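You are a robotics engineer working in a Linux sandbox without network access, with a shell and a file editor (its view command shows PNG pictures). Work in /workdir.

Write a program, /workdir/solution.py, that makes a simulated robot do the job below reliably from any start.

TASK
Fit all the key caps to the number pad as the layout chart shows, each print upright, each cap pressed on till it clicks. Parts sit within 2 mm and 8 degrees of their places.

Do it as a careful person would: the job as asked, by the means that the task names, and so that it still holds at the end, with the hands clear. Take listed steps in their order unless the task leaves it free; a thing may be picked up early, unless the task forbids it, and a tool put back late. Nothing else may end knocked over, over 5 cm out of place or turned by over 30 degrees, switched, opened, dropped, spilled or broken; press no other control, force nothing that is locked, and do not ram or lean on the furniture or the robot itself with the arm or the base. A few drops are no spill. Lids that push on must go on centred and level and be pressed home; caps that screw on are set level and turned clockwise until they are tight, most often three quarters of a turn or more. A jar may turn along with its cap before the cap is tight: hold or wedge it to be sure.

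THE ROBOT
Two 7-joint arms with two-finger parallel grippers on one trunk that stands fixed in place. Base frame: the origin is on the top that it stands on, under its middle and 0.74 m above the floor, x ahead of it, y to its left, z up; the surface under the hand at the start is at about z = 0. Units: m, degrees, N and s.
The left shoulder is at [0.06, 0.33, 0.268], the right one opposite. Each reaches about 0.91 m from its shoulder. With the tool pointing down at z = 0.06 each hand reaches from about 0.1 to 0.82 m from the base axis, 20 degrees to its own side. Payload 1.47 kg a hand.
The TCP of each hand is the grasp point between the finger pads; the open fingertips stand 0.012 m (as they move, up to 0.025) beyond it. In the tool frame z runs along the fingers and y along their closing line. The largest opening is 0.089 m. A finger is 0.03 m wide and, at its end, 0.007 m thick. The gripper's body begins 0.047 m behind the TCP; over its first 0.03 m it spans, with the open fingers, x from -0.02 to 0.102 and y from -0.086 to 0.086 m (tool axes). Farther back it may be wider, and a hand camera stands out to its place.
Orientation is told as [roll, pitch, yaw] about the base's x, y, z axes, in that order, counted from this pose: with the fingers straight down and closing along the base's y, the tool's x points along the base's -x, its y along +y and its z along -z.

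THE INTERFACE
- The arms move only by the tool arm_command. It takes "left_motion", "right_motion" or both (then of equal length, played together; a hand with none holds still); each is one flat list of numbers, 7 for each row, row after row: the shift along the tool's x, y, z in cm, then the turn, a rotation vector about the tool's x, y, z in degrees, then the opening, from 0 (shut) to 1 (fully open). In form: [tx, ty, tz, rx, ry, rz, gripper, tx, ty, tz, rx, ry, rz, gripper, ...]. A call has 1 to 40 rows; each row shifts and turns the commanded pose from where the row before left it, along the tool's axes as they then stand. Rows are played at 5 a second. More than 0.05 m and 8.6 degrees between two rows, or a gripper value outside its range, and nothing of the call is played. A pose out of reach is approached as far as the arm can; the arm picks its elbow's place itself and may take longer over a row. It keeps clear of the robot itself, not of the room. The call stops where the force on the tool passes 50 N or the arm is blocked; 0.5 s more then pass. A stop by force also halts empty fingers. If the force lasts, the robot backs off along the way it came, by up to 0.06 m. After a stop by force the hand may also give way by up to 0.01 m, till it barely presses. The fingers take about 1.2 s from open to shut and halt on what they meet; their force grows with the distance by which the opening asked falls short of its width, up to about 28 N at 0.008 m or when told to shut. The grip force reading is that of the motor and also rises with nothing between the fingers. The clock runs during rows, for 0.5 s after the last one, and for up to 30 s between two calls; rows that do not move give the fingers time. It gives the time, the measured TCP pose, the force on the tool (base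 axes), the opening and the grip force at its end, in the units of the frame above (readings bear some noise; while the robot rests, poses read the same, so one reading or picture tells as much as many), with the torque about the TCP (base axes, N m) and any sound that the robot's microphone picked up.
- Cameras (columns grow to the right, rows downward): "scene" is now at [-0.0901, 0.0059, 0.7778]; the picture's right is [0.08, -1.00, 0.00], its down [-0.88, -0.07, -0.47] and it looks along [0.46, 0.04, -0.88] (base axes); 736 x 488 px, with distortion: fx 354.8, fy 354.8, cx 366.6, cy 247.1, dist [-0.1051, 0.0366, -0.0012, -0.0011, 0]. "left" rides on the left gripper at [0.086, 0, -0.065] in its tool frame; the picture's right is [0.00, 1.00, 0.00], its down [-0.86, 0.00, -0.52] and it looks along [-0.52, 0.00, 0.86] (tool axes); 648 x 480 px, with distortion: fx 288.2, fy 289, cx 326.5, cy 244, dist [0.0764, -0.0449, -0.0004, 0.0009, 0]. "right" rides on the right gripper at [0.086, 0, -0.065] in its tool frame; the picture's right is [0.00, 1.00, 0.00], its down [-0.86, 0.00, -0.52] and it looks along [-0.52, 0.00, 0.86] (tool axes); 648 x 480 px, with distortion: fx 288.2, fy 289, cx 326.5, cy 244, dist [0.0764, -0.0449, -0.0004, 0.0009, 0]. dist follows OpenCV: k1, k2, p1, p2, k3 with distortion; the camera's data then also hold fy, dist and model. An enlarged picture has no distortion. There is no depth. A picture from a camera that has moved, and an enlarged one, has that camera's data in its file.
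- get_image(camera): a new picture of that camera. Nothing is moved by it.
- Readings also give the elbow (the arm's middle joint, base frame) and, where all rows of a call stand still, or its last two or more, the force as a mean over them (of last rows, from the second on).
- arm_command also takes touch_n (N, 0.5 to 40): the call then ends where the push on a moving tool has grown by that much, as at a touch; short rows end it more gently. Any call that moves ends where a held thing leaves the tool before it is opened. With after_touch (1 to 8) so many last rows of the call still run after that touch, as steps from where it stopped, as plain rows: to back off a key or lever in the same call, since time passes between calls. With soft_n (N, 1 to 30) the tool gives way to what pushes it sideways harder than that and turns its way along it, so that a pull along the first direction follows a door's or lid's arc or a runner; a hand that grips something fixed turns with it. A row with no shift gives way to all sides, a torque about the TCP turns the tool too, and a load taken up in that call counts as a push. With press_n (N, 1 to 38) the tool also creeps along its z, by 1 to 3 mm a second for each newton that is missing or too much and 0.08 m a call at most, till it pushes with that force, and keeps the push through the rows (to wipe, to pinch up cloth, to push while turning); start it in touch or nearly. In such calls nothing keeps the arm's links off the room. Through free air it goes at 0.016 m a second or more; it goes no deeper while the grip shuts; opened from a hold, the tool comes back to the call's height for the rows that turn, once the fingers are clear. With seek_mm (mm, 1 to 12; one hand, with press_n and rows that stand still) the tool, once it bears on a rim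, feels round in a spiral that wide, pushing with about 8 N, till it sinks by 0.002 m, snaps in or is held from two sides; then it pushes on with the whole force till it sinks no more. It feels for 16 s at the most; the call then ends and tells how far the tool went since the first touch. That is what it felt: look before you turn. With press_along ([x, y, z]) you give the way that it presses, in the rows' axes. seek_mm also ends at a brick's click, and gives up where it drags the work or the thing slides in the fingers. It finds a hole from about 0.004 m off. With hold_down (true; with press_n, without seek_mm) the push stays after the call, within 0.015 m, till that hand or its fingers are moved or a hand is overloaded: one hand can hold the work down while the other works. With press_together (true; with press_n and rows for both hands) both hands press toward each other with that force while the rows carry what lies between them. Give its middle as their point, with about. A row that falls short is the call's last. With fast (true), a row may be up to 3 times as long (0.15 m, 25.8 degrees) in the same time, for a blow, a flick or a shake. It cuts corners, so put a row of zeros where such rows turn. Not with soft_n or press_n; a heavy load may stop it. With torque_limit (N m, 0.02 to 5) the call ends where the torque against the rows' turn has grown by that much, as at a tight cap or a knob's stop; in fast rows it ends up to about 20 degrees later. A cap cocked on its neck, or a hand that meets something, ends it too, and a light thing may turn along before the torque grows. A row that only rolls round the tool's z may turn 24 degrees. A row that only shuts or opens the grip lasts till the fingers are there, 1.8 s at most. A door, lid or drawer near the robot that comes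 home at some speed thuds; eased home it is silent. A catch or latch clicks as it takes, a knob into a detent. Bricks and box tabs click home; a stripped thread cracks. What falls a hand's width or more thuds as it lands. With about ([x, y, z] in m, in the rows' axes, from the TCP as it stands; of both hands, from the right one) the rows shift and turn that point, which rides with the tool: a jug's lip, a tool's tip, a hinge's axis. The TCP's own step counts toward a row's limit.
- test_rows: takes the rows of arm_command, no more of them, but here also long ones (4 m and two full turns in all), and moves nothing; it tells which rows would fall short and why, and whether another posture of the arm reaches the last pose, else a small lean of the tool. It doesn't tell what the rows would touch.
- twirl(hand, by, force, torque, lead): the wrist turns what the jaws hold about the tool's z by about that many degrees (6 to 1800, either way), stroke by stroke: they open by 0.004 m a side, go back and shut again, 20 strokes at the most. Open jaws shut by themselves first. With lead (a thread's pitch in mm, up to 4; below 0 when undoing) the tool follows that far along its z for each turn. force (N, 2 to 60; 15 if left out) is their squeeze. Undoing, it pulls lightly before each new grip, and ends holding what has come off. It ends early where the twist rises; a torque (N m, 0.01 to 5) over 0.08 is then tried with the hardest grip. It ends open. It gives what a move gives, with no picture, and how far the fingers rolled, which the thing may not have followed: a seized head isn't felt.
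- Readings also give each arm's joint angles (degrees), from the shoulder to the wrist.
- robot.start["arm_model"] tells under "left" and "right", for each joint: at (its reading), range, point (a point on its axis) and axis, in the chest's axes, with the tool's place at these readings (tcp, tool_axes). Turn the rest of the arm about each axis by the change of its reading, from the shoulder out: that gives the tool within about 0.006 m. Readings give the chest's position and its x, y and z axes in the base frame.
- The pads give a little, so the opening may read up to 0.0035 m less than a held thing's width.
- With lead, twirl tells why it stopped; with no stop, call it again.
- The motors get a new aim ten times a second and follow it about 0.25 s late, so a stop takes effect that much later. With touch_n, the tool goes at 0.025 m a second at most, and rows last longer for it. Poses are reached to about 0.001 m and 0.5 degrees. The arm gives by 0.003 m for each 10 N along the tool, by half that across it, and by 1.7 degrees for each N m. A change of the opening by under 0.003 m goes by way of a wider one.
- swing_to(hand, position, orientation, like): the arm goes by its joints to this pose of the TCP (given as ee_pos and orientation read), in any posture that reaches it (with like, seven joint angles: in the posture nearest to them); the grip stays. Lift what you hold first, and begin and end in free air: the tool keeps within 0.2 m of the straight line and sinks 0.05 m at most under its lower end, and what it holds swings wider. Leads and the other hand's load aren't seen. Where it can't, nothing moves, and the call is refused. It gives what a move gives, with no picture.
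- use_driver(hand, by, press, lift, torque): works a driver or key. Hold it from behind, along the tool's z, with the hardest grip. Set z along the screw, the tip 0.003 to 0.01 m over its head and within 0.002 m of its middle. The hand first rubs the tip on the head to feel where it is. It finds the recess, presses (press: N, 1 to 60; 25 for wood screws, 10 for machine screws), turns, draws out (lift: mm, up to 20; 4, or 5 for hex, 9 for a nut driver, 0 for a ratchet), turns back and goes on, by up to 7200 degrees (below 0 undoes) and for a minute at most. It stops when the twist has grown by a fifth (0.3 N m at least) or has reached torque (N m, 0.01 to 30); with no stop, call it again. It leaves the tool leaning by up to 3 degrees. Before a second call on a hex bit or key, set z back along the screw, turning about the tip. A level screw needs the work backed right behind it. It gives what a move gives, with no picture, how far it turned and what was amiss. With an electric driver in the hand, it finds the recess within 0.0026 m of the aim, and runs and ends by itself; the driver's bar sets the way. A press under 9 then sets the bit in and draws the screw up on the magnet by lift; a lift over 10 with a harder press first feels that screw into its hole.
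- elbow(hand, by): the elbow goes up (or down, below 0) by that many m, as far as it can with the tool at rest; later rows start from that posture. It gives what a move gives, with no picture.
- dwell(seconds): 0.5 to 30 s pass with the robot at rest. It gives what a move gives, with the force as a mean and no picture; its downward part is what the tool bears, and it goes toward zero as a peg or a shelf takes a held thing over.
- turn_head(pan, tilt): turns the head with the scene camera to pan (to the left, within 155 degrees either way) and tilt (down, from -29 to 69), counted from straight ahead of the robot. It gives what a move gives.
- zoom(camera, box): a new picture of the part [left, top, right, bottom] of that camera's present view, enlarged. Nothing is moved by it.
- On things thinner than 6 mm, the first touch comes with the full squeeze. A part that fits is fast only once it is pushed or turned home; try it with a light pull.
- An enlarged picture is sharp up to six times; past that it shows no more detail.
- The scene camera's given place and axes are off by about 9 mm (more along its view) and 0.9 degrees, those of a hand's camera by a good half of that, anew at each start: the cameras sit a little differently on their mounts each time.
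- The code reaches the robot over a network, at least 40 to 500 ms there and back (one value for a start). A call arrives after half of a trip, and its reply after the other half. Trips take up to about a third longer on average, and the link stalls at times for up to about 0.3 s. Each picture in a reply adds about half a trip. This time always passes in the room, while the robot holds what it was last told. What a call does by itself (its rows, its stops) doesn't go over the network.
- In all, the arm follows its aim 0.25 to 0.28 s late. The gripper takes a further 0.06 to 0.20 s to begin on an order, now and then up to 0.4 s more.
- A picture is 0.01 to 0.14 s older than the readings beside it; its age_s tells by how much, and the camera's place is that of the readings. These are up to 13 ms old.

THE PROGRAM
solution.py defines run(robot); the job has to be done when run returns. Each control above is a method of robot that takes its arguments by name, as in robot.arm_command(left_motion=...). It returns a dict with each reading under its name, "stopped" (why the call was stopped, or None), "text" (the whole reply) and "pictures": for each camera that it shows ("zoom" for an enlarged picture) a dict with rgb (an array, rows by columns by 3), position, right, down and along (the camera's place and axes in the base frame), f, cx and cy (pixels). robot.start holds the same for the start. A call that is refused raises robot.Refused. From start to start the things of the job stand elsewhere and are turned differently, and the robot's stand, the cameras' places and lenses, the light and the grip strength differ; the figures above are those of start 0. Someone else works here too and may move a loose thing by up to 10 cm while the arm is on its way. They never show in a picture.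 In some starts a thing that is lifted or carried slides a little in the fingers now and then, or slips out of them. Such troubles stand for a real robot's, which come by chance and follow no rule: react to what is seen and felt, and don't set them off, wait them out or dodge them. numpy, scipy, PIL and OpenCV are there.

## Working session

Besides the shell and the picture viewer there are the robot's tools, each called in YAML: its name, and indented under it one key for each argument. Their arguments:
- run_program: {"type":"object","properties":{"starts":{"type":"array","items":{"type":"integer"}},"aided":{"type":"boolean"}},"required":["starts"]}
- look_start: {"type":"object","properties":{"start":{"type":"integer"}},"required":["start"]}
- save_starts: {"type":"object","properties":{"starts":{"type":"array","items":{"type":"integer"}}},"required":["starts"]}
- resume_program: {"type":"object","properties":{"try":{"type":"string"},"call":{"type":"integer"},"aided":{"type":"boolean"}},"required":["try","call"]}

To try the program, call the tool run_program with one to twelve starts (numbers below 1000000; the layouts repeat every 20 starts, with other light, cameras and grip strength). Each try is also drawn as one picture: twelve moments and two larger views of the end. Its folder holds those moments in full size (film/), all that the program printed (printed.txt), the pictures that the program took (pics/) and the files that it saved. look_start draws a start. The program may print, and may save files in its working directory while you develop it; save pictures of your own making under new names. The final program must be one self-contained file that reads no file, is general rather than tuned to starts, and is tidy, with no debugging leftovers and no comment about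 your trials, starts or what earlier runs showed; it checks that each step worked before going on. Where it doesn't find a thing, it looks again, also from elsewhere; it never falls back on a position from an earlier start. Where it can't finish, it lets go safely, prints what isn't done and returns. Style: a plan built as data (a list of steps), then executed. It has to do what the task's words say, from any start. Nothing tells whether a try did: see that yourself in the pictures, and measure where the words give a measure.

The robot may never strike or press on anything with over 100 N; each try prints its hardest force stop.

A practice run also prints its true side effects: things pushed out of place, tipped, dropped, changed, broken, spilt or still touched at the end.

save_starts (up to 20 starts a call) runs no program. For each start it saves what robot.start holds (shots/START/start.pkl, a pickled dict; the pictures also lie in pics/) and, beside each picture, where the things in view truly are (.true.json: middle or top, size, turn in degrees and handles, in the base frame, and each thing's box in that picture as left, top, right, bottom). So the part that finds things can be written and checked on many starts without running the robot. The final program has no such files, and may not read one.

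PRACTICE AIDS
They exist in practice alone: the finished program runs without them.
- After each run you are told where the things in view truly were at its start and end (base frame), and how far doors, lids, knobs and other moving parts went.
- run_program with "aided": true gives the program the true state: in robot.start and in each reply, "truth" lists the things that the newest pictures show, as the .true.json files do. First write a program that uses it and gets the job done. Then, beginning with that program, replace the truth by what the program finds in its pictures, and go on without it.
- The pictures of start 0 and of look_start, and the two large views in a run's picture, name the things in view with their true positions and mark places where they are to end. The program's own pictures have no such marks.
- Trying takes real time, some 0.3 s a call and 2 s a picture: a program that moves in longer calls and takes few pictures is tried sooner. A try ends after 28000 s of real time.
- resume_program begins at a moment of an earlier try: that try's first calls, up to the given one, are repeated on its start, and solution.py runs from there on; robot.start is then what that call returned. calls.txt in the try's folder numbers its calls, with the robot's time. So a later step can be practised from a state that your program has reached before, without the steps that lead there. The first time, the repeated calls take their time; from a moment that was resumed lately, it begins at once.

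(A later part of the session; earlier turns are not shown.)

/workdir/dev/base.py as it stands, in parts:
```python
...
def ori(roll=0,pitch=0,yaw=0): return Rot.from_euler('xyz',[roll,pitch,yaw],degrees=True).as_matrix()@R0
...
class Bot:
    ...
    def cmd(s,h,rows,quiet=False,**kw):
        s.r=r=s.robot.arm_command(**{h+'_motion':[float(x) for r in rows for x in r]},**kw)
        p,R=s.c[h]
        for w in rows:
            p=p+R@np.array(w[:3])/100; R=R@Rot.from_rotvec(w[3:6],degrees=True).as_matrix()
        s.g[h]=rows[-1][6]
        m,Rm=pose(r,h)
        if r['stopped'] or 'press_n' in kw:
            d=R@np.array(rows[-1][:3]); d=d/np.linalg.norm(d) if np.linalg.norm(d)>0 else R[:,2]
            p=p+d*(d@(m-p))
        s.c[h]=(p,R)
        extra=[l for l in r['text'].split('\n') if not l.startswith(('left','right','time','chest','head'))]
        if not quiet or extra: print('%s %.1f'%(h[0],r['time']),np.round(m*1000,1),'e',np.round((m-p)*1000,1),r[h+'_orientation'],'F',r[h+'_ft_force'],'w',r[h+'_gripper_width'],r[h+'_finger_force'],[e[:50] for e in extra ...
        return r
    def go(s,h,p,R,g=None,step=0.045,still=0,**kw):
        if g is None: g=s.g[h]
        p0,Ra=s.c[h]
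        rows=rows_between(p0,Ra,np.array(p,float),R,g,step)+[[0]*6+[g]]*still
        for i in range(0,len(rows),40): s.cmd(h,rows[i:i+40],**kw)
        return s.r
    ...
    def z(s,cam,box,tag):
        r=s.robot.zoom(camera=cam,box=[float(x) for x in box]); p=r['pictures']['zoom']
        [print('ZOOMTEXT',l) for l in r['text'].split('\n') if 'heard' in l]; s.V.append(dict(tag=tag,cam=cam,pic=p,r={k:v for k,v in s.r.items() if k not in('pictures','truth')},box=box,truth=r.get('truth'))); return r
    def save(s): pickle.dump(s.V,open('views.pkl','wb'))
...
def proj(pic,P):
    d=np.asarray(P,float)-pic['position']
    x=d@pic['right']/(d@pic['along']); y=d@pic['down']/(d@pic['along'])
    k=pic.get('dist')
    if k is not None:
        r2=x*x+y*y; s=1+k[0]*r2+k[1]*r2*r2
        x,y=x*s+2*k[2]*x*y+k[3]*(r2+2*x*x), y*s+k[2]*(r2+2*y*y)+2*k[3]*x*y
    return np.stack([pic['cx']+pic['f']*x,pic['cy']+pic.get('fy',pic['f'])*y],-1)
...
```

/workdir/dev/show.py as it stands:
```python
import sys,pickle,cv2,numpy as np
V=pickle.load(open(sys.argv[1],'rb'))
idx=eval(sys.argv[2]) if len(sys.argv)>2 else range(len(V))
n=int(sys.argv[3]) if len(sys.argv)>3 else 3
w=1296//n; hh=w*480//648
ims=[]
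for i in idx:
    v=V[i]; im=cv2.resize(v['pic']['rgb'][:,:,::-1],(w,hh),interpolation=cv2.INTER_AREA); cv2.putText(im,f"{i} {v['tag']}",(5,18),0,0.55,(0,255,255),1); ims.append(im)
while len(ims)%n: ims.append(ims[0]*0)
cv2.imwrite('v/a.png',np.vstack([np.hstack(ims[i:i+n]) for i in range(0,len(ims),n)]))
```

```bash
cd /workdir; d=$(ls -d runs/* | tail -1); grep -v "^fine" $d/log.txt | sed "s/'stopped in row[^']*'/STOP/; s/ \[[^]]*\] F/ F/" | cut -c1-150 ; python3 dev/show.py $d/views.pkl "[i for i,v in enumerate(V) if v['tag'] in ('after','dropped')][2:18]" 4
```

```text
l 1.8 [300.3 450.3 331. ] e [0.3 0.3 1. ] F [0.4, -0.2, 0.2] w 0.0889 0.1 
=== cap 13 (0, 0) 0.004 0 touch 0
r 21.5 [ 256.6 -144.8   48.2] e [ 0.  -0.3 -0.4] F [0.5, 0.0, 0.2] w 0.0154 27.5 
r 29.4 [325.9 -10.4  71.2] e [-0.3  0.2  0. ] F [1.0, 2.4, 1.2] w 0.0154 27.8 [STOP]
tool off [ 0.1 -1.  71.2] ([0.326, -0.01, 0.044], -90.0, 1, [0.037, 0.05])
([0.326, -0.01, 0.043], -90.0, 0, [0.037, 0.049])
r 37.6 [326.4  -9.5  73.8] e [ 0.6 -0.1  0. ] F [-0.3, 0.6, 1.4] w 0.0 22.4 [STOP]
touch z 0.04920000000000001
r 40.3 [326.7  -8.6  72.4] e [0.9 0.8 0. ] F [-0.6, -0.7, 1.3] w 0.0 22.1 ['heard: snap', STOP]
end z 0.04780000000000001
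r 41.9 [325.8  -8.1  88.2] e [-0.   1.3 -0.4] F [-0.8, -0.3, 0.0] w 0.0223 0.0 
([0.326, -0.01, 0.042], -90.0, 0, [0.036, 0.048])
=== cap 12 (0.001, 0) 0.004 4 rows 0
r 52.7 [398.9 101.8  47.3] e [-2.1  0.2  0.1] F [0.4, 0.4, 0.5] w 0.0152 27.9 
r 68.9 [327.2  10.   73.2] e [0.4 0.4 0. ] F [-0.1, -0.1, 0.4] w 0.0152 27.8 [STOP]
tool off [ 1.4  0.4 73.2] ([0.327, 0.01, 0.046], -90.0, 0, [0.04, 0.053])
([0.326, 0.009, 0.043], -90.0, 0, [0.037, 0.049])
r 76.8 [338.3  10.1  74.5] e [1.2 0.5 0. ] F [-0.6, -0.3, 0.5] w 0.0 22.0 [STOP]
touch z 0.04905309020493469
r 78.4 [338.6  10.9  72.8] e [1.5 1.3 6.3] F [-2.6, -4.1, 15.2] w 0.0 22.1 ['heard: snap']
end z 0.047353090204934695
r 80.0 [337.1  10.9  89.9] e [-0.   1.3  0.5] F [-0.3, -0.5, 0.9] w 0.0218 0.1 
([0.326, 0.009, 0.042], -90.0, 0, [0.036, 0.048])
=== cap 8 (0.0, 0.003) 0.004 0 press 0
r 86.9 [295.2  70.3  49. ] e [ 0.2 -0.7  0. ] F [0.1, -1.2, 1.6] w 0.0287 0.1 ['stops so far: 1, the hardest at 50 N', STOP]
r 87.9 [294.9  71.   48.9] e [ 0.  -0.4  0.7] F [0.1, -0.2, -0.2] w 0.0287 0.3 ['stops so far: 1, the hardest at 50 N']
r 89.0 [295.   71.5  48.8] e [0.1 0.1 1.4] F [-1.1, -1.4, 4.9] w 0.0292 0.5 ['stops so far: 1, the hardest at 50 N']
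r 90.0 [294.9  71.7  48.9] e [-0.   0.6  2.2] F [-0.4, -1.4, 7.4] w 0.0292 1.4 ['stops so far: 1, the hardest at 50 N']
r 91.2 [295.   71.5  48.9] e [0.  0.8 3. ] F [-0.2, -0.8, 6.0] w 0.0292 0.7 ['stops so far: 1, the hardest at 50 N']
r 92.2 [295.1  71.   48.6] e [0.1 0.6 3.5] F [-1.6, -0.2, 8.5] w 0.0292 0.5 ['stops so far: 1, the hardest at 50 N']
r 93.3 [295.   71.4  48.7] e [0.1 1.  4.2] F [-0.3, -1.5, 9.5] w 0.0298 1.4 ['stops so far: 1, the hardest at 50 N']
r 94.3 [295.1  71.1  48.6] e [0.2 0.9 4.8] F [-1.1, -0.1, 9.8] w 0.0294 1.1 ['stops so far: 1, the hardest at 50 N']
r 95.4 [295.   71.4  48.6] e [0.1 1.3 5.4] F [-2.3, -2.0, 12.4] w 0.0296 0.9 ['stops so far: 1, the hardest at 50 N']
r 97.4 [296.5  68.6  48.9] e [ 1.6 -1.5  5.7] F [0.4, -7.2, 14.8] w 0.0151 28.2 ['stops so far: 1, the hardest at 50 N']
r 98.6 [293.6  71.1  91.8] e [-1.4  0.1  1.8] F [-0.7, 0.2, -0.5] w 0.0151 27.4 ['stops so far: 1, the hardest at 50 N']
r 103.9 [344.7  31.5  89.9] e [-0.2 -0.2 -0.1] F [0.2, -0.1, 0.5] w 0.0151 27.3 ['stops so far: 1, the hardest at 50 N']
r 105.0 [344.9  31.8  78.3] e [0.  0.1 0.3] F [-0.8, 0.0, 0.9] w 0.0151 28.5 ['stops so far: 1, the hardest at 50 N']
r 107.1 [345.1  31.4  73.9] e [ 0.2 -0.3  0. ] F [0.6, -0.4, 0.5] w 0.0151 28.1 ['stops so far: 1, the hardest at 50 N', STOP]
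tool off [ 0.2  2.7 73.9] ([0.345, 0.031, 0.045], -90.0, 1, [0.039, 0.052])
r 109.0 [345.1  31.3  73.9] e [ 0.2 -0.4  0. ] F [0.3, -1.2, 0.6] w 0.0219 0.1 ['stops so far: 1, the hardest at 50 N']
r 110.1 [344.1  27.   87.4] e [-0.8 -1.7 -0.6] F [-0.8, 0.4, -1.0] w 0.0219 0.0 ['stops so far: 1, the hardest at 50 N']
([0.345, 0.039, 0.04], -91.0, 37, [0.03, 0.051])
r 112.0 [344.5  27.5  83.7] e [-0.4 -1.2 -0.9] F [0.2, 0.2, 0.2] w 0.0001 22.8 ['stops so far: 1, the hardest at 50 N']
r 113.1 [344.2  28.   76.9] e [-0.7 -0.7 -1.7] F [-0.5, 0.1, 0.0] w 0.0001 22.7 ['stops so far: 1, the hardest at 50 N']
r 114.2 [344.6  29.4  79. ] e [-0.7  0.3 -0.6] F [0.6, -0.3, 0.3] w 0.0001 22.4 ['stops so far: 1, the hardest at 50 N']
r 116.3 [345.6  28.9  70.4] e [ 0.3 -0.2  0. ] F [-0.5, 0.1, 1.1] w 0.0001 22.6 ['stops so far: 1, the hardest at 50 N', STOP]
touch z 0.04580000000000001
r 118.1 [344.7  29.2  62.7] e [-0.6  0.1 -0. ] F [0.3, 0.1, -1.2] w 0.0058 0.0 ['stops so far: 2, the hardest at 50 N', STOP]
end z 0.03810000000000001
r 119.6 [344.5  30.   88.8] e [-0.4  1.3  0.2] F [1.2, 0.0, -0.2] w 0.0217 0.1 ['stops so far: 2, the hardest at 50 N']
([0.326, 0.009, 0.042], -90.0, 0, [0.036, 0.048])
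=== cap 9 (0.002, 0) 0.005 0 touch 0
r 121.6 [344.4  29.4 100.3] e [-0.5  0.7  0.3] F [0.3, 0.5, -1.0] w 0.0287 0.0 ['stops so far: 2, the hardest at 50 N']
r 126.9 [345.3 240.   88.2] e [ 2.3  1.  -1.8] F [-0.2, -0.5, -0.4] w 0.0287 0.0 ['stops so far: 2, the hardest at 50 N']
r 128.5 [345.  240.   88.3] e [ 2.   1.  -1.7] F [0.5, -0.4, 1.0] w 0.0287 0.1 ['stops so far: 2, the hardest at 50 N']
r 130.3 [344.7 240.7  44. ] e [ 1.7  1.7 -2.6] F [0.2, -0.9, -0.1] w 0.0287 0.1 ['stops so far: 2, the hardest at 50 N']
r 132.1 [342.1 238.8  45.8] e [ 0.1  0.8 -2.4] F [-0.6, -0.8, 0.7] w 0.0287 0.0 ['stops so far: 2, the hardest at 50 N']
r 133.2 [343.5 238.8  47. ] e [ 1.   0.7 -1.6] F [1.3, 0.1, 1.2] w 0.0287 0.0 ['stops so far: 2, the hardest at 50 N']
r 134.8 [343.4 238.8  46.9] e [ 0.9  0.7 -1.7] F [0.5, 0.0, -0.9] w 0.0152 28.0 ['stops so far: 2, the hardest at 50 N']
r 136.6 [341.1 237.1  87.4] e [-1.9 -1.9 -2.6] F [-0.1, 0.4, 0.4] w 0.0152 27.7 ['stops so far: 2, the hardest at 50 N']
r 139.5 [349.1  11.4  91.4] e [2.2 1.8 1.4] F [-0.1, -0.3, -0.7] w 0.0152 27.4 ['stops so far: 2, the hardest at 50 N']
r 140.5 [347.1  10.3  78.2] e [0.2 0.7 0.2] F [-0.3, 0.6, -0.3] w 0.0152 27.4 ['stops so far: 2, the hardest at 50 N']
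r 141.6 [347.   10.3  77.3] e [ 0.2  1.1 -0.6] F [0.6, -0.4, -0.4] w 0.0152 28.1 ['stops so far: 2, the hardest at 50 N']
r 142.7 [347.2   9.3  78.5] e [0.5 0.5 0.2] F [-0.4, 0.4, -0.6] w 0.0152 28.2 ['stops so far: 2, the hardest at 50 N']
r 144.9 [345.7   9.6  73.1] e [-1.   0.8  0. ] F [-0.2, -0.2, 0.8] w 0.0152 28.4 ['stops so far: 2, the hardest at 50 N', STOP]
tool off [ 0.8 -0.  73.1] ([0.345, 0.01, 0.047], -90.0, 1, [0.04, 0.053])
r 147.1 [345.6   9.6  73.1] e [-1.1  0.8  0. ] F [0.4, 0.2, 0.4] w 0.0223 0.1 ['stops so far: 2, the hardest at 50 N']
r 148.2 [343.8  10.   87.3] e [-1.1  0.4 -0.7] F [-1.1, 0.6, 0.9] w 0.0223 0.2 ['stops so far: 2, the hardest at 50 N']
([0.345, 0.009, 0.043], -91.0, 0, [0.037, 0.049])
r 150.2 [344.3  10.5  83.9] e [-0.6  0.9 -0.7] F [0.3, 0.8, 0.5] w 0.0004 20.7 ['stops so far: 2, the hardest at 50 N']
r 151.3 [343.8   9.9  78.3] e [-1.1  0.3 -0.3] F [-0.3, -0.6, 0.5] w 0.0004 21.1 ['stops so far: 2, the hardest at 50 N']
r 152.4 [343.8   9.9  78.4] e [-1.8  0.4 -0.4] F [-0.3, 0.2, -0.5] w 0.0004 21.1 ['stops so far: 2, the hardest at 50 N']
r 153.4 [345.9  10.   78.2] e [-0.3  0.7 -0.7] F [0.9, -0.3, -0.9] w 0.0004 21.0 ['stops so far: 2, the hardest at 50 N']
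r 154.5 [344.7   9.9  78.1] e [-0.9  0.8 -1. ] F [0.4, 0.2, -1.0] w 0.0004 21.3 ['stops so far: 2, the hardest at 50 N']
r 156.3 [344.6   9.4  73.8] e [-1.   0.3  0. ] F [-0.3, 0.0, 0.4] w 0.0004 22.2 ['stops so far: 2, the hardest at 50 N', STOP]
touch z 0.04920000000000001
r 159.3 [345.1  10.1  72.4] e [-0.5  1.   0. ] F [-0.4, 0.7, 1.2] w 0.0004 22.0 ['heard: snap', 'stops so far: 2, the hardest at 50 N', STOP]
end z 0.04780000000000001
r 160.8 [345.6   9.3  87.2] e [ 0.7 -0.3 -1.4] F [-0.3, 0.1, 0.4] w 0.0221 0.2 ['stops so far: 2, the hardest at 50 N']
([0.345, 0.009, 0.042], -91.0, 0, [0.036, 0.048])
=== cap 6 (0.0, 0.0) 0.004 4 touch -6
r 162.9 [345.5   9.4  99.3] e [ 0.6 -0.2 -0.7] F [-0.2, -0.9, 0.1] w 0.0288 0.0 ['stops so far: 2, the hardest at 50 N']
r 167.5 [223.4  34.7  91.9] e [-0.6  0.7  1.9] F [-0.4, 1.1, 0.4] w 0.0288 0.0 ['stops so far: 2, the hardest at 50 N']
r 169.1 [223.9  34.8  92. ] e [-0.1  0.8  2. ] F [-0.1, -0.5, 0.0] w 0.0288 0.1 ['stops so far: 2, the hardest at 50 N']
r 170.8 [220.6  34.1  48.5] e [-3.4  0.1  0.9] F [0.3, 0.3, 0.4] w 0.0288 0.0 ['stops so far: 2, the hardest at 50 N']
r 171.9 [223.8  34.2  48.5] e [-2.2  0.3  1.4] F [0.1, -1.6, 0.4] w 0.0288 0.2 ['stops so far: 2, the hardest at 50 N']
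r 173.0 [223.6  33.9  47.6] e [-2.6  0.1  1.1] F [0.2, 0.2, 0.4] w 0.0288 0.0 ['stops so far: 2, the hardest at 50 N']
r 174.8 [224.5  34.4  47.4] e [-1.7  0.6  0.9] F [-0.7, 0.8, 0.5] w 0.0154 27.2 ['stops so far: 2, the hardest at 50 N']
r 175.9 [224.4  34.6  90.3] e [0.4 0.6 0.3] F [-0.4, -0.9, 0.1] w 0.0154 28.2 ['stops so far: 2, the hardest at 50 N']
r 180.5 [362.5  -9.   89.8] e [-1.4  0.4 -0.2] F [-0.7, -0.9, -0.7] w 0.0154 27.3 ['stops so far: 2, the hardest at 50 N']
r 181.6 [362.2  -7.6  78.9] e [-1.7  1.8  0.9] F [-0.5, -0.4, 0.0] w 0.0154 27.6 ['stops so far: 2, the hardest at 50 N']
r 182.7 [363.6  -9.3  77.6] e [-1.4  1.2  0.1] F [0.6, 0.0, 0.6] w 0.0154 27.9 ['stops so far: 2, the hardest at 50 N']
r 184.6 [363.9  -8.9  73.2] e [-1.1  1.6  0. ] F [-0.5, 1.1, -0.7] w 0.0154 27.7 ['stops so far: 2, the hardest at 50 N', STOP]
tool off [-0.   0.5 73.2] ([0.364, -0.009, 0.046], -96.0, 1, [0.04, 0.053])
r 187.0 [363.9  -8.8  73.3] e [-1.1  1.7  0.1] F [-0.5, -0.3, -0.9] w 0.022 0.1 ['stops so far: 2, the hardest at 50 N']
r 188.0 [363.7  -7.7  87.8] e [-0.2  1.7 -0.2] F [-0.2, -0.4, 0.7] w 0.022 0.1 ['stops so far: 2, the hardest at 50 N']
([0.364, -0.01, 0.043], -90.0, 0, [0.037, 0.049])
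r 190.0 [374.   -8.8  85.3] e [-1.1  1.8 -0.1] F [0.1, 0.8, 0.6] w 0.0001 21.9 ['stops so far: 2, the hardest at 50 N']
r 191.1 [375.   -9.4  79.3] e [-0.1  1.2 -0.1] F [0.0, 0.0, 0.1] w 0.0001 21.8 ['stops so far: 2, the hardest at 50 N']
r 192.1 [374.8  -9.3  79.5] e [-0.4  2.  -0. ] F [-0.4, -0.5, -0.3] w 0.0001 21.8 ['stops so far: 2, the hardest at 50 N']
r 193.2 [374.9 -11.6  79. ] e [-0.5  0.5 -0.5] F [0.3, 0.6, -0.2] w 0.0001 22.1 ['stops so far: 2, the hardest at 50 N']
r 194.2 [374.9 -11.4  79.1] e [-0.7  0.1 -0.7] F [-0.5, 0.6, 0.5] w 0.0001 22.1 ['stops so far: 2, the hardest at 50 N']
r 196.2 [375.7 -11.   74.5] e [0.1 0.5 0. ] F [-0.4, -0.2, -0.4] w 0.0001 22.1 ['stops so far: 2, the hardest at 50 N', STOP]
touch z 0.04905309020493469
r 198.9 [375.6  -9.9  73.2] e [0.  1.6 0. ] F [-0.7, -0.2, 1.8] w 0.0001 22.5 ['heard: snap', 'stops so far: 2, the hardest at 50 N', STOP]
end z 0.04775309020493469
r 200.5 [374.7 -10.8  88.9] e [-0.4 -0.2 -0.5] F [0.0, 0.6, 0.3] w 0.0218 0.1 ['stops so far: 2, the hardest at 50 N']
([0.364, -0.01, 0.042], -90.0, 0, [0.036, 0.048])
=== cap 5 (-0.001, 0.001) 0.006 0 rows 0
r 202.5 [373.8 -10.9  99.9] e [-1.3 -0.3 -0.1] F [0.1, 0.0, 0.1] w 0.0289 0.0 ['stops so far: 2, the hardest at 50 N']
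r 205.6 [286.3 184.1  87.6] e [ 0.3  0.1 -2.4] F [-0.2, 0.1, -0.1] w 0.0289 0.1 ['stops so far: 2, the hardest at 50 N']
r 207.2 [286.4 184.1  87.6] e [ 0.4  0.1 -2.4] F [-0.2, -0.3, 0.8] w 0.0289 0.1 ['stops so far: 2, the hardest at 50 N']
r 208.9 [285.3 183.6  43.6] e [-0.7 -0.4 -2. ] F [0.5, 0.3, 0.3] w 0.0289 0.0 ['stops so far: 2, the hardest at 50 N']
r 209.9 [286.2 183.6  46. ] e [-0.2 -0.6 -0.8] F [-0.1, -1.0, -0.3] w 0.0289 0.0 ['stops so far: 2, the hardest at 50 N']
r 211.8 [286.3 183.7  45.7] e [-0.1 -0.5 -1.1] F [0.5, 0.2, 0.3] w 0.0156 28.2 ['stops so far: 2, the hardest at 50 N']
r 213.5 [287.7 184.4  88.3] e [ 1.7  0.4 -1.7] F [-1.2, -0.2, -0.7] w 0.0156 27.9 ['stops so far: 2, the hardest at 50 N']
r 215.6 [361.7  10.9  88. ] e [-1.2  0.3 -2. ] F [-0.1, 0.2, -0.6] w 0.0156 28.0 ['stops so far: 2, the hardest at 50 N']
r 216.6 [361.4  11.4  76.8] e [-1.5  0.8 -1.2] F [0.9, -0.5, 0.7] w 0.0156 27.9 ['stops so far: 2, the hardest at 50 N']
r 217.8 [363.7  10.5  77.9] e [-0.2  0.3 -0.8] F [-0.2, -0.3, 1.0] w 0.0156 27.8 ['stops so far: 2, the hardest at 50 N']
r 218.9 [362.4  10.4  78.8] e [-1.   0.2  0. ] F [-0.1, 0.3, 0.0] w 0.0156 28.2 ['stops so far: 2, the hardest at 50 N']
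r 219.9 [363.7  10.8  78.7] e [-0.1  0.4  0.4] F [-0.1, -0.9, -0.2] w 0.0156 27.0 ['stops so far: 2, the hardest at 50 N']
r 221.0 [362.3   9.4  77.2] e [-1.  -0.9 -0.7] F [-0.3, 0.0, -0.6] w 0.0156 27.3 ['stops so far: 2, the hardest at 50 N']
r 222.1 [363.7  10.9  77.6] e [ 0.  -0.1 -0.8] F [-0.2, 0.2, -0.5] w 0.0156 28.2 ['stops so far: 2, the hardest at 50 N']
r 223.2 [363.5  10.7  77.5] e [ 0.3 -0.1 -1.1] F [0.7, -0.9, 0.3] w 0.0156 27.9 ['stops so far: 2, the hardest at 50 N']
r 224.2 [363.6  10.7  77.5] e [ 0.7 -0.1 -1.4] F [-0.2, 0.5, -0.5] w 0.0156 27.9 ['stops so far: 2, the hardest at 50 N']
r 225.3 [362.6  10.5  78.7] e [ 0.1 -0.2 -0.5] F [-0.5, 0.6, 0.2] w 0.0156 28.0 ['stops so far: 2, the hardest at 50 N']
r 227.8 [362.1  10.4  73.3] e [-0.4 -0.3  0. ] F [-0.3, 1.0, 0.6] w 0.0156 27.5 ['stops so far: 2, the hardest at 50 N', STOP]
tool off [-1.9  0.8 73.3] ([0.362, 0.01, 0.048], -90.0, 1, [0.041, 0.054])
r 229.9 [360.8  10.1  73.2] e [-1.7 -0.6 -0.1] F [0.2, 0.4, 0.2] w 0.0225 0.0 ['stops so far: 2, the hardest at 50 N']
r 231.2 [362.9   9.7  88. ] e [-1.   0.1  0. ] F [0.1, 0.3, -0.3] w 0.0225 0.3 ['stops so far: 2, the hardest at 50 N']
([0.364, 0.009, 0.043], -92.0, 0, [0.037, 0.049])
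r 233.1 [364.   11.   84.9] e [0.  1.4 0.3] F [0.7, 0.4, 0.0] w 0.0001 23.2 ['stops so far: 2, the hardest at 50 N']
r 234.3 [363.4  10.2  79.4] e [-0.5  0.6  0.8] F [-0.1, 0.1, 0.4] w 0.0001 22.5 ['stops so far: 2, the hardest at 50 N']
r 235.3 [363.8   9.5  78. ] e [-0.5  0.2 -0.1] F [-0.8, 0.1, -0.5] w 0.0001 23.1 ['stops so far: 2, the hardest at 50 N']
r 237.1 [363.6   8.8  73.5] e [-0.7 -0.5  0. ] F [0.2, -1.0, 0.9] w 0.0001 22.2 ['stops so far: 2, the hardest at 50 N', STOP]
touch z 0.0489
r 238.7 [363.6   9.4  72.1] e [-0.7  0.1  6.6] F [-5.2, -5.6, 16.9] w 0.0001 21.5 ['heard: snap', 'stops so far: 2, the hardest at 50 N']
end z 0.0475
r 240.3 [362.   10.2  89. ] e [-2.   0.6  0.4] F [0.7, 0.3, -0.6] w 0.022 0.2 ['stops so far: 2, the hardest at 50 N']
([0.364, 0.009, 0.042], -92.0, 0, [0.036, 0.048])
=== cap 7 (0.001, 0.001) 0.004 0 rows -3
r 242.4 [363.    9.1 100. ] e [-1.  -0.5  0. ] F [0.3, 0.2, -0.7] w 0.029 0.0 ['stops so far: 2, the hardest at 50 N']
r 244.9 [199.9 -13.6  90.5] e [-4.1  3.4  0.5] F [-0.2, 0.4, -0.3] w 0.029 0.0 ['stops so far: 2, the hardest at 50 N']
r 246.4 [199.9 -13.7  90.5] e [-4.1  3.3  0.5] F [-0.3, 0.4, 0.2] w 0.029 0.0 ['stops so far: 2, the hardest at 50 N']
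r 248.2 [201.2 -15.2  46.2] e [-2.8  1.8 -1.4] F [-0.6, -1.3, -0.1] w 0.029 0.0 ['stops so far: 2, the hardest at 50 N']
r 249.2 [203.6 -17.   48.6] e [-2.1  1.1  0.2] F [0.3, -0.2, -0.1] w 0.029 0.0 ['stops so far: 2, the hardest at 50 N']
r 250.3 [204.8 -17.8  48.5] e [-1.1  0.3  0.7] F [-0.2, 0.2, 0.4] w 0.029 0.1 ['stops so far: 2, the hardest at 50 N']
r 251.4 [204.7 -17.8  48.5] e [-0.7 -0.2  1.2] F [0.3, 0.0, 0.0] w 0.029 0.1 ['stops so far: 2, the hardest at 50 N']
r 252.4 [203.4 -16.8  48.4] e [-1.6  0.3  1.6] F [0.2, 0.5, -0.9] w 0.029 0.0 ['stops so far: 2, the hardest at 50 N']
r 253.5 [204.2 -16.9  48.2] e [-1.2  0.3  1.9] F [-0.1, -0.5, -0.7] w 0.029 0.0 ['stops so far: 2, the hardest at 50 N']
r 255.2 [204.4 -17.4  49.1] e [-1.  -0.2  2.8] F [0.7, -0.3, 1.0] w 0.015 28.1 ['stops so far: 2, the hardest at 50 N']
r 256.3 [203.2 -17.3  90.4] e [-0.8 -0.3  0.4] F [0.2, 0.3, -0.5] w 0.015 27.7 ['stops so far: 2, the hardest at 50 N']
r 261.8 [353.2 -26.7  92.5] e [-2.2  0.8  2.5] F [-0.4, 0.0, 0.3] w 0.015 27.4 ['stops so far: 2, the hardest at 50 N']
r 262.9 [353.  -28.6  80.6] e [-2.4 -1.1  2.6] F [0.4, -0.7, 0.2] w 0.015 27.2 ['stops so far: 2, the hardest at 50 N']
r 263.9 [353.8 -27.2  78.6] e [-3.1 -0.4  2.2] F [0.5, 0.6, 0.2] w 0.015 27.5 ['stops so far: 2, the hardest at 50 N']
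r 264.9 [355.8 -26.9  77.6] e [-2.1  0.1  1.5] F [0.0, -0.1, -1.4] w 0.015 27.9 ['stops so far: 2, the hardest at 50 N']
r 265.9 [355.5 -26.9  77.6] e [-2.1  0.4  1.3] F [0.2, -0.2, -0.2] w 0.015 27.1 ['stops so far: 2, the hardest at 50 N']
r 267.0 [355.8 -28.1  77.6] e [-1.8 -0.4  1. ] F [0.3, -0.7, 0.2] w 0.015 28.0 ['stops so far: 2, the hardest at 50 N']
r 268.1 [355.6 -27.1  77.6] e [-1.8  0.2  0.8] F [0.7, 0.0, 0.1] w 0.015 27.8 ['stops so far: 2, the hardest at 50 N']
r 270.2 [355.4 -27.6  73.5] e [-2.  -0.3  0. ] F [-0.5, -0.3, 1.2] w 0.015 27.8 ['stops so far: 2, the hardest at 50 N', STOP]
tool off [ 1.   0.9 73.5] ([0.355, -0.028, 0.045], -93.0, 1, [0.038, 0.051])
r 272.3 [356.5 -26.4  73.5] e [-0.9  0.9  0. ] F [0.2, 0.3, -0.3] w 0.0227 0.2 ['stops so far: 2, the hardest at 50 N']
r 273.5 [352.9 -28.7  87.9] e [-1.5 -0.2 -0.1] F [0.0, 0.2, 0.4] w 0.0227 0.0 ['stops so far: 2, the hardest at 50 N']
([0.355, -0.028, 0.043], -93.0, 0, [0.037, 0.049])
r 275.4 [353.3 -28.4  84.6] e [-1.1  0.1 -0. ] F [0.1, 1.2, -0.6] w 0.0001 22.4 ['stops so far: 2, the hardest at 50 N']
r 276.5 [353.5 -28.3  79. ] e [-0.9  0.2  0.4] F [0.0, 0.8, -0.3] w 0.0001 23.1 ['stops so far: 2, the hardest at 50 N']
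r 278.1 [352.3 -27.6  73.7] e [-2.1  0.9  0. ] F [-0.8, 1.1, 0.9] w 0.0001 22.7 ['heard: snap', 'stops so far: 2, the hardest at 50 N', STOP]
touch z 0.049100000000000005
r 279.8 [352.6 -27.9  73.5] e [-1.8  0.6  7.8] F [-7.1, -4.6, 17.2] w 0.0001 22.5 ['stops so far: 2, the hardest at 50 N']
end z 0.0489
r 281.3 [352.7 -28.3  89.3] e [-1.7  0.2  0.7] F [-0.4, -0.2, -0.3] w 0.0218 0.0 ['stops so far: 2, the hardest at 50 N']
([0.355, -0.028, 0.043], -93.0, 0, [0.037, 0.049])
=== cap 14 (-0.001, -0.001) 0.004 0 rows 0
r 283.4 [353.2 -27.7 100.2] e [-1.2  0.8  0.2] F [-0.1, 0.4, -0.5] w 0.0287 0.2 ['stops so far: 2, the hardest at 50 N']
r 288.4 [ 262.2 -315.4   93.6] e [-2.8  2.6  3.6] F [0.1, -0.9, -0.1] w 0.0287 0.0 ['stops so far: 2, the hardest at 50 N']
r 289.9 [ 262.4 -315.1   93.7] e [-2.6  2.9  3.7] F [0.6, 0.4, -0.4] w 0.0287 0.1 ['stops so far: 2, the hardest at 50 N']
r 291.7 [ 261.1 -316.9   51.7] e [-3.9  1.1  4.1] F [0.5, 0.2, -0.2] w 0.0287 0.0 ['stops so far: 2, the hardest at 50 N']
r 292.7 [ 264.6 -318.5   48.9] e [-2.7  0.2  3.8] F [-0.9, 0.8, 0.0] w 0.0287 0.1 ['stops so far: 2, the hardest at 50 N']
r 293.8 [ 265.2 -317.3   47.7] e [-2.4  1.1  3.3] F [0.4, -0.4, 0.2] w 0.0287 0.0 ['stops so far: 2, the hardest at 50 N']
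r 294.8 [ 264.1 -318.5   47.5] e [-3.4  0.3  3.2] F [0.9, 0.7, 0.0] w 0.0287 0.0 ['stops so far: 2, the hardest at 50 N']
r 295.9 [ 265.5 -318.4   47.6] e [-2.5  0.1  3.2] F [0.0, 0.0, 0.2] w 0.0287 0.1 ['stops so far: 2, the hardest at 50 N']
r 297.7 [ 265.4 -318.4   47.5] e [-2.6  0.1  3.1] F [0.0, 0.4, -0.7] w 0.0153 27.5 ['stops so far: 2, the hardest at 50 N']
r 299.1 [ 262.8 -315.4   94.7] e [-2.2  2.6  4.7] F [0.0, 0.3, 0.3] w 0.0153 27.9 ['stops so far: 2, the hardest at 50 N']
r 301.4 [318.2 -28.5  94.4] e [2.9 1.  4.4] F [0.5, 0.5, 0.1] w 0.0153 28.2 ['stops so far: 2, the hardest at 50 N']
r 302.5 [316.  -29.3  81.7] e [0.7 0.2 3.7] F [0.5, -0.3, 0.6] w 0.0153 27.8 ['stops so far: 2, the hardest at 50 N']
r 303.5 [315.4 -29.2  78.7] e [0.5 0.4 2.9] F [-0.9, -0.3, 0.3] w 0.0153 27.9 ['stops so far: 2, the hardest at 50 N']
r 304.6 [314.2 -29.5  77.6] e [-0.7  0.2  2.2] F [-0.2, -0.5, 0.0] w 0.0153 27.5 ['stops so far: 2, the hardest at 50 N']
r 305.6 [315.1 -29.3  77.6] e [-0.4  0.4  2. ] F [0.9, -0.4, 0.3] w 0.0153 28.4 ['stops so far: 2, the hardest at 50 N']
r 307.5 [315.4 -29.6  72.9] e [-0.1  0.1  0. ] F [-0.2, -0.1, 0.4] w 0.0153 28.2 ['stops so far: 2, the hardest at 50 N', STOP]
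tool off [-0.9 -1.1 72.9] ([0.315, -0.03, 0.046], -90.0, 1, [0.039, 0.052])
r 309.7 [315.7 -29.7  73.3] e [0.2 0.  0.4] F [1.1, -1.5, 1.3] w 0.0221 0.1 ['stops so far: 2, the hardest at 50 N']
r 310.8 [316.4 -27.1  89. ] e [0.1 1.4 1. ] F [-0.3, 0.4, -0.5] w 0.0221 0.0 ['stops so far: 2, the hardest at 50 N']
([0.317, -0.028, 0.043], -89.0, 0, [0.037, 0.049])
r 312.8 [316.3 -26.9  85.1] e [-0.   1.6  0.5] F [0.1, 0.1, 0.3] w 0.0002 22.0 ['stops so far: 2, the hardest at 50 N']
r 313.8 [315.1 -27.9  79.3] e [-1.2  0.6  0.7] F [-0.3, 0.5, -0.1] w 0.0002 21.9 ['stops so far: 2, the hardest at 50 N']
r 314.9 [316.1 -28.8  78.3] e [-1.   0.   0.1] F [0.1, 0.2, 0.8] w 0.0002 22.1 ['stops so far: 2, the hardest at 50 N']
r 316.6 [314.7 -27.8  73.7] e [-2.4  1.   0. ] F [0.6, -0.6, 2.7] w 0.0002 22.5 ['stops so far: 2, the hardest at 50 N', STOP]
touch z 0.049100000000000005
r 318.2 [315.5 -27.5  72. ] e [-1.6  1.3  6.3] F [-9.0, -9.5, 25.4] w 0.0002 21.9 ['heard: snap', 'stops so far: 2, the hardest at 50 N']
end z 0.0474
r 319.8 [314.4 -27.4  88.8] e [-1.9  1.1  0.2] F [0.5, -0.4, -0.4] w 0.022 0.1 ['stops so far: 2, the hardest at 50 N']
([0.317, -0.028, 0.042], -89.0, 0, [0.036, 0.048])
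=== cap 4 (0, 0) 0.004 0 rows -90
r 321.8 [314.1 -27.9 101.3] e [-2.2  0.6  1.3] F [0.3, -0.1, -0.4] w 0.0288 0.0 ['stops so far: 2, the hardest at 50 N']
r 327.3 [ 212.4 -200.6   89.6] e [-3.6  1.4 -0.4] F [-0.4, -0.5, 0.1] w 0.0288 0.0 ['stops so far: 2, the hardest at 50 N']
r 329.0 [ 212.8 -200.4   90.1] e [-3.2  1.6  0.1] F [0.5, 0.3, -0.2] w 0.0288 0.0 ['stops so far: 2, the hardest at 50 N']
r 331.7 [ 212.4 -199.1   46.8] e [-3.6  2.9 -0.8] F [-0.1, -0.2, -0.1] w 0.0288 0.2 ['stops so far: 2, the hardest at 50 N']
r 332.8 [ 214.4 -201.9   47.1] e [-3.8  1.8 -1. ] F [-0.1, 0.0, 0.4] w 0.0288 0.1 ['stops so far: 2, the hardest at 50 N']
r 333.8 [ 216.6 -201.6   47.9] e [-2.5  2.2 -0.5] F [0.1, 0.1, 0.8] w 0.0288 0.2 ['stops so far: 2, the hardest at 50 N']
r 334.9 [ 216.6 -201.6   47.9] e [-2.2  2.4 -0.3] F [-0.1, 0.2, 0.1] w 0.0288 0.0 ['stops so far: 2, the hardest at 50 N']
r 335.9 [ 215.9 -202.7   48.2] e [-2.5  1.6  0.2] F [0.0, 1.1, 0.8] w 0.0288 0.0 ['stops so far: 2, the hardest at 50 N']
r 336.9 [ 215.7 -201.7   46.8] e [-2.8  2.2 -0.9] F [-0.2, 0.1, 0.7] w 0.0288 0.1 ['stops so far: 2, the hardest at 50 N']
r 338.1 [ 217.  -202.9   48.1] e [-1.6  1.1 -0. ] F [0.3, -0.5, -0.4] w 0.0288 0.0 ['stops so far: 2, the hardest at 50 N']
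r 339.1 [ 215.7 -201.5   48.1] e [-2.3  2.   0.3] F [-0.2, 0.3, 0.5] w 0.0288 0.0 ['stops so far: 2, the hardest at 50 N']
r 340.2 [ 215.7 -201.5   48.1] e [-2.5  2.3  0.6] F [-0.7, -0.7, 0.8] w 0.0288 0.1 ['stops so far: 2, the hardest at 50 N']
r 342.0 [ 215.7 -201.5   48. ] e [-2.5  2.3  0.5] F [0.2, -0.1, 0.1] w 0.0154 28.0 ['stops so far: 2, the hardest at 50 N']
r 344.0 [ 215.4 -202.5   91.1] e [-0.6 -0.5  1.1] F [0.1, 0.4, 0.0] w 0.0154 28.1 ['stops so far: 2, the hardest at 50 N']
r 347.7 [364.7  30.5  87.6] e [ 0.8  1.8 -2.4] F [0.9, 0.6, -0.4] w 0.0154 27.5 ['stops so far: 2, the hardest at 50 N']
r 348.7 [363.5  29.5  74.5] e [-0.5  0.8 -3.5] F [0.5, 0.0, 0.9] w 0.0154 27.7 ['stops so far: 2, the hardest at 50 N']
r 349.8 [364.7  28.8  77.7] e [ 0.5  0.6 -2.4] F [-0.3, -0.1, -0.9] w 0.0154 27.4 ['stops so far: 2, the hardest at 50 N']
r 351.0 [363.4  29.1  78.7] e [-0.4  1.  -1.6] F [-0.4, 0.5, 0.7] w 0.0154 27.9 ['stops so far: 2, the hardest at 50 N']
r 352.0 [363.6  29.   77.4] e [-0.5  1.1 -2.5] F [0.5, -0.9, 0.3] w 0.0154 28.0 ['stops so far: 2, the hardest at 50 N']
r 353.0 [364.8  28.2  77.6] e [ 0.5  0.5 -2.6] F [-0.2, 0.0, -0.7] w 0.0154 28.0 ['stops so far: 2, the hardest at 50 N']
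r 354.1 [363.7  28.2  78.4] e [-0.1  0.3 -2.1] F [0.5, -0.9, 0.9] w 0.0154 27.6 ['stops so far: 2, the hardest at 50 N']
r 356.5 [363.7  28.2  73.2] e [-0.1  0.3  0. ] F [-0.9, -0.3, 0.2] w 0.0154 28.0 ['stops so far: 2, the hardest at 50 N', STOP]
tool off [-0.2 -0.5 73.2] ([0.364, 0.029, 0.045], 180.0, 1, [0.039, 0.052])
r 358.4 [363.7  28.3  73.2] e [-0.1  0.4  0. ] F [0.1, 0.2, -0.3] w 0.0221 0.1 ['stops so far: 2, the hardest at 50 N']
r 359.6 [364.3  29.4  88. ] e [0.4 0.7 0. ] F [0.2, 0.1, -0.7] w 0.0221 0.1 ['stops so far: 2, the hardest at 50 N']
([0.365, 0.029, 0.043], 180.0, 0, [0.037, 0.049])
r 361.5 [363.   29.7  85.4] e [-1.   1.   0.8] F [0.6, -1.0, -0.1] w 0.0 22.7 ['stops so far: 2, the hardest at 50 N']
r 362.6 [363.8  29.5  79.7] e [-0.1  0.8  1.1] F [-0.7, 0.3, 0.1] w 0.0 22.8 ['stops so far: 2, the hardest at 50 N']
r 363.6 [364.8  29.6  78.6] e [0.8 1.4 0.7] F [-0.2, 0.7, -1.3] w 0.0 22.7 ['stops so far: 2, the hardest at 50 N']
r 364.7 [363.9  28.4  77.4] e [ 0.4  0.8 -0.5] F [-0.8, 1.4, -0.3] w 0.0 22.9 ['stops so far: 2, the hardest at 50 N']
r 365.7 [362.6  28.6  77.5] e [-1.   0.8 -1.2] F [0.1, 0.1, 0.0] w 0.0 22.7 ['stops so far: 2, the hardest at 50 N']
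r 366.8 [363.8  28.6  78.6] e [-0.6  0.8 -0.7] F [0.0, -0.2, -0.8] w 0.0 22.6 ['stops so far: 2, the hardest at 50 N']
r 368.5 [364.2  28.6  73.7] e [-0.2  0.8  0. ] F [0.8, -0.2, 0.2] w 0.0 22.2 ['stops so far: 2, the hardest at 50 N', STOP]
touch z 0.049100000000000005
r 370.3 [364.4  28.9  72.3] e [0.  1.1 6.6] F [-2.4, -3.1, 11.3] w 0.0 21.4 ['heard: snap', 'stops so far: 2, the hardest at 50 N']
end z 0.047700000000000006
r 371.9 [364.6  29.3  88.7] e [0.6 0.6 0.1] F [0.9, -0.1, 0.5] w 0.022 0.1 ['stops so far: 2, the hardest at 50 N']
([0.365, 0.029, 0.042], 180.0, 0, [0.036, 0.048])
```

View /workdir/v/a.png

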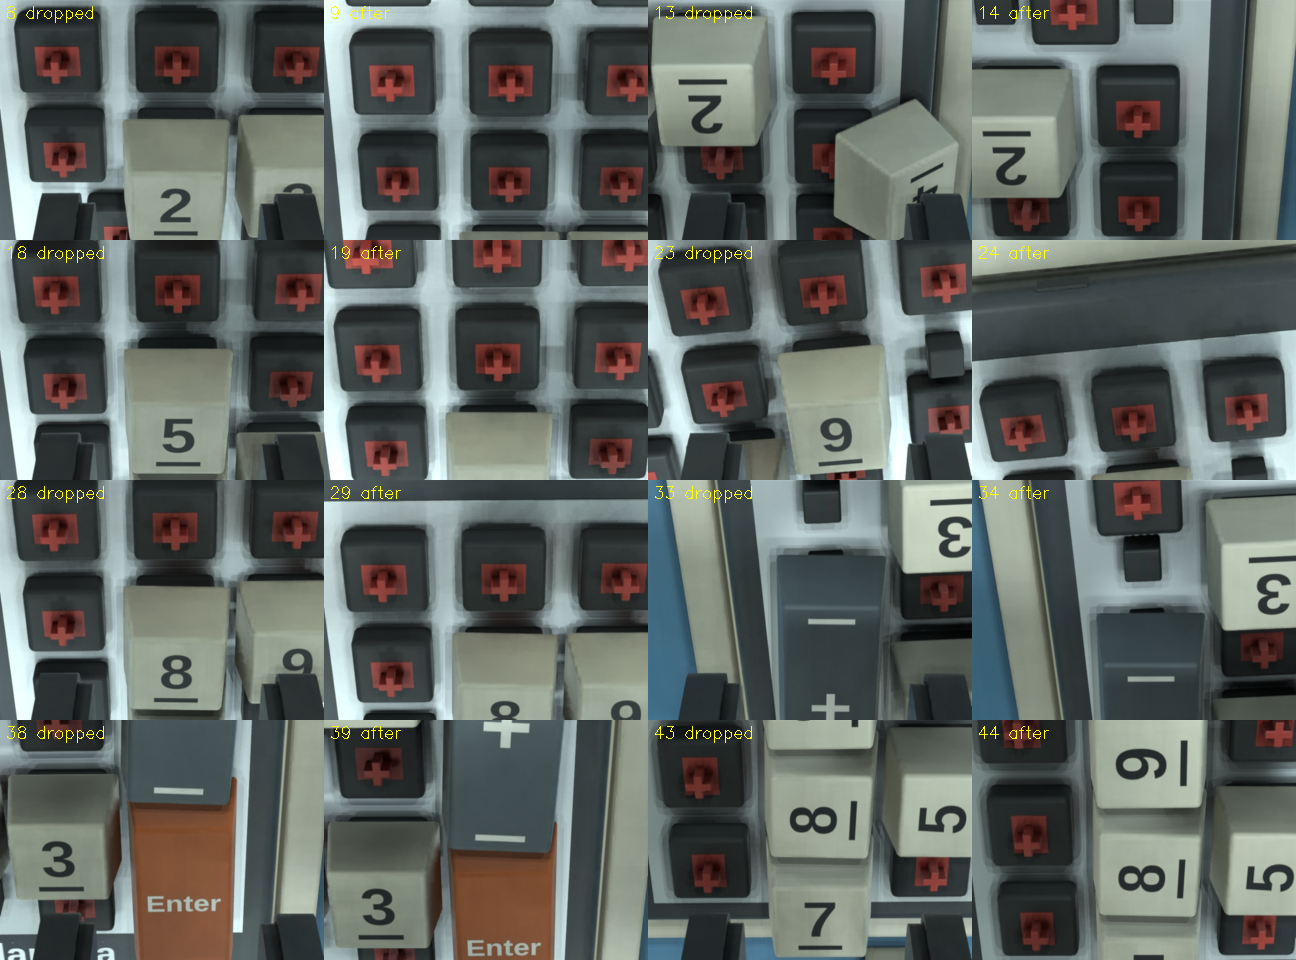

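```bash
cd /workdir; sed -i "s/'chest','head'))/'chest','head','stops so'))/" dev/base.py; cat dev/base.py > solution.py; cat >> solution.py <<'E'
def run(robot):
    b=Bot(robot); T=robot.start['truth']
    b.go('left',[0.3,0.47,0.33],ori(),0.33); b.go('right',[0.3,-0.47,0.33],ori(),0.33)
    sc=robot.start['pictures']['scene']
    def box(P,m=0):
        q=proj(sc,np.array(P,float)); return [max(0,q[:,0].min()-m),max(0,q[:,1].min()-m),min(736,q[:,0].max()+m),min(488,q[:,1].max()+m)]
    def rect(x0,x1,y0,y1,z0=0,z1=0.02): return [[x,y,z] for x in(x0,x1) for y in(y0,y1) for z in (z0,z1)]
    b.z('scene',box(rect(0.05,0.56,-0.46,0.46)),'all')
    for x0,x1 in ((0.06,0.33),(0.29,0.56)):
        for y0,y1 in ((-0.47,-0.13),(-0.17,0.17),(0.13,0.47)): b.z('scene',box(rect(x0,x1,y0,y1)),'tile')
    b.z('scene',box(rect(0.27,0.43,-0.09,0.09)),'scenepad')
    b.z('scene',box([[0.5,-0.2,0],[0.5,0.2,0],[0.62,0.2,0.23],[0.62,-0.2,0.23]]),'chart')
    C=np.array([0.345,0.0,0.035])
    for h,sg in (('right',-1),('left',1)):
        for yaw,pitch,dist in ((0,0,0.18),(90,25,0.17),(180,0,0.18)):
            R=ori(0,0,sg*yaw)@Rot.from_euler('y',pitch,degrees=True).as_matrix()
            p=C-R@(np.array([0.086,0,-0.065])+np.array([-0.52,0,0.854])*dist)
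            b.go(h,p,R,1)
            b.z(h,[326-150,244-111,326+150,244+111],'pad')
        b.go(h,[0.33,sg*0.1,0.15],ori(0,0,sg*90),0.33)
        mine=[(i,t) for i,t in enumerate(T) if t['centre'][1]*sg>0]
        odd=[x for x in mine if x[1]['centre'][2]<0.019]
        rest=[x for x in mine if x[1]['centre'][2]>=0.019]; np.random.shuffle(rest)
        for i,t in odd+rest[:4]:
            c=np.array(t['centre']); az=np.degrees(np.arctan2(c[1]-sg*0.33,c[0]-0.06))
            ys=((45,150) if c[0]<0.42 else (35,95)) if t['centre'][2]<0.019 else (np.random.uniform(35,95),)
            for y in ys:
                R=ori(0,0,az+sg*y)
                b.go(h,c+[0,0,0.08],R)
                b.z(h,[326-81,236-60,326+81,236+60],'cap'); b.V[-1]['t']=t; b.V[-1]['i']=i
            b.go(h,c+[0,0,0.10],ori(0,0,az+sg*90))
        b.go(h,[0.33,sg*0.2,0.2],ori(0,0,sg*45)); b.go(h,[0.3,sg*0.47,0.33],ori())
    b.V[0]['T']=T
    b.save()
E
```

```text
(no output)
```

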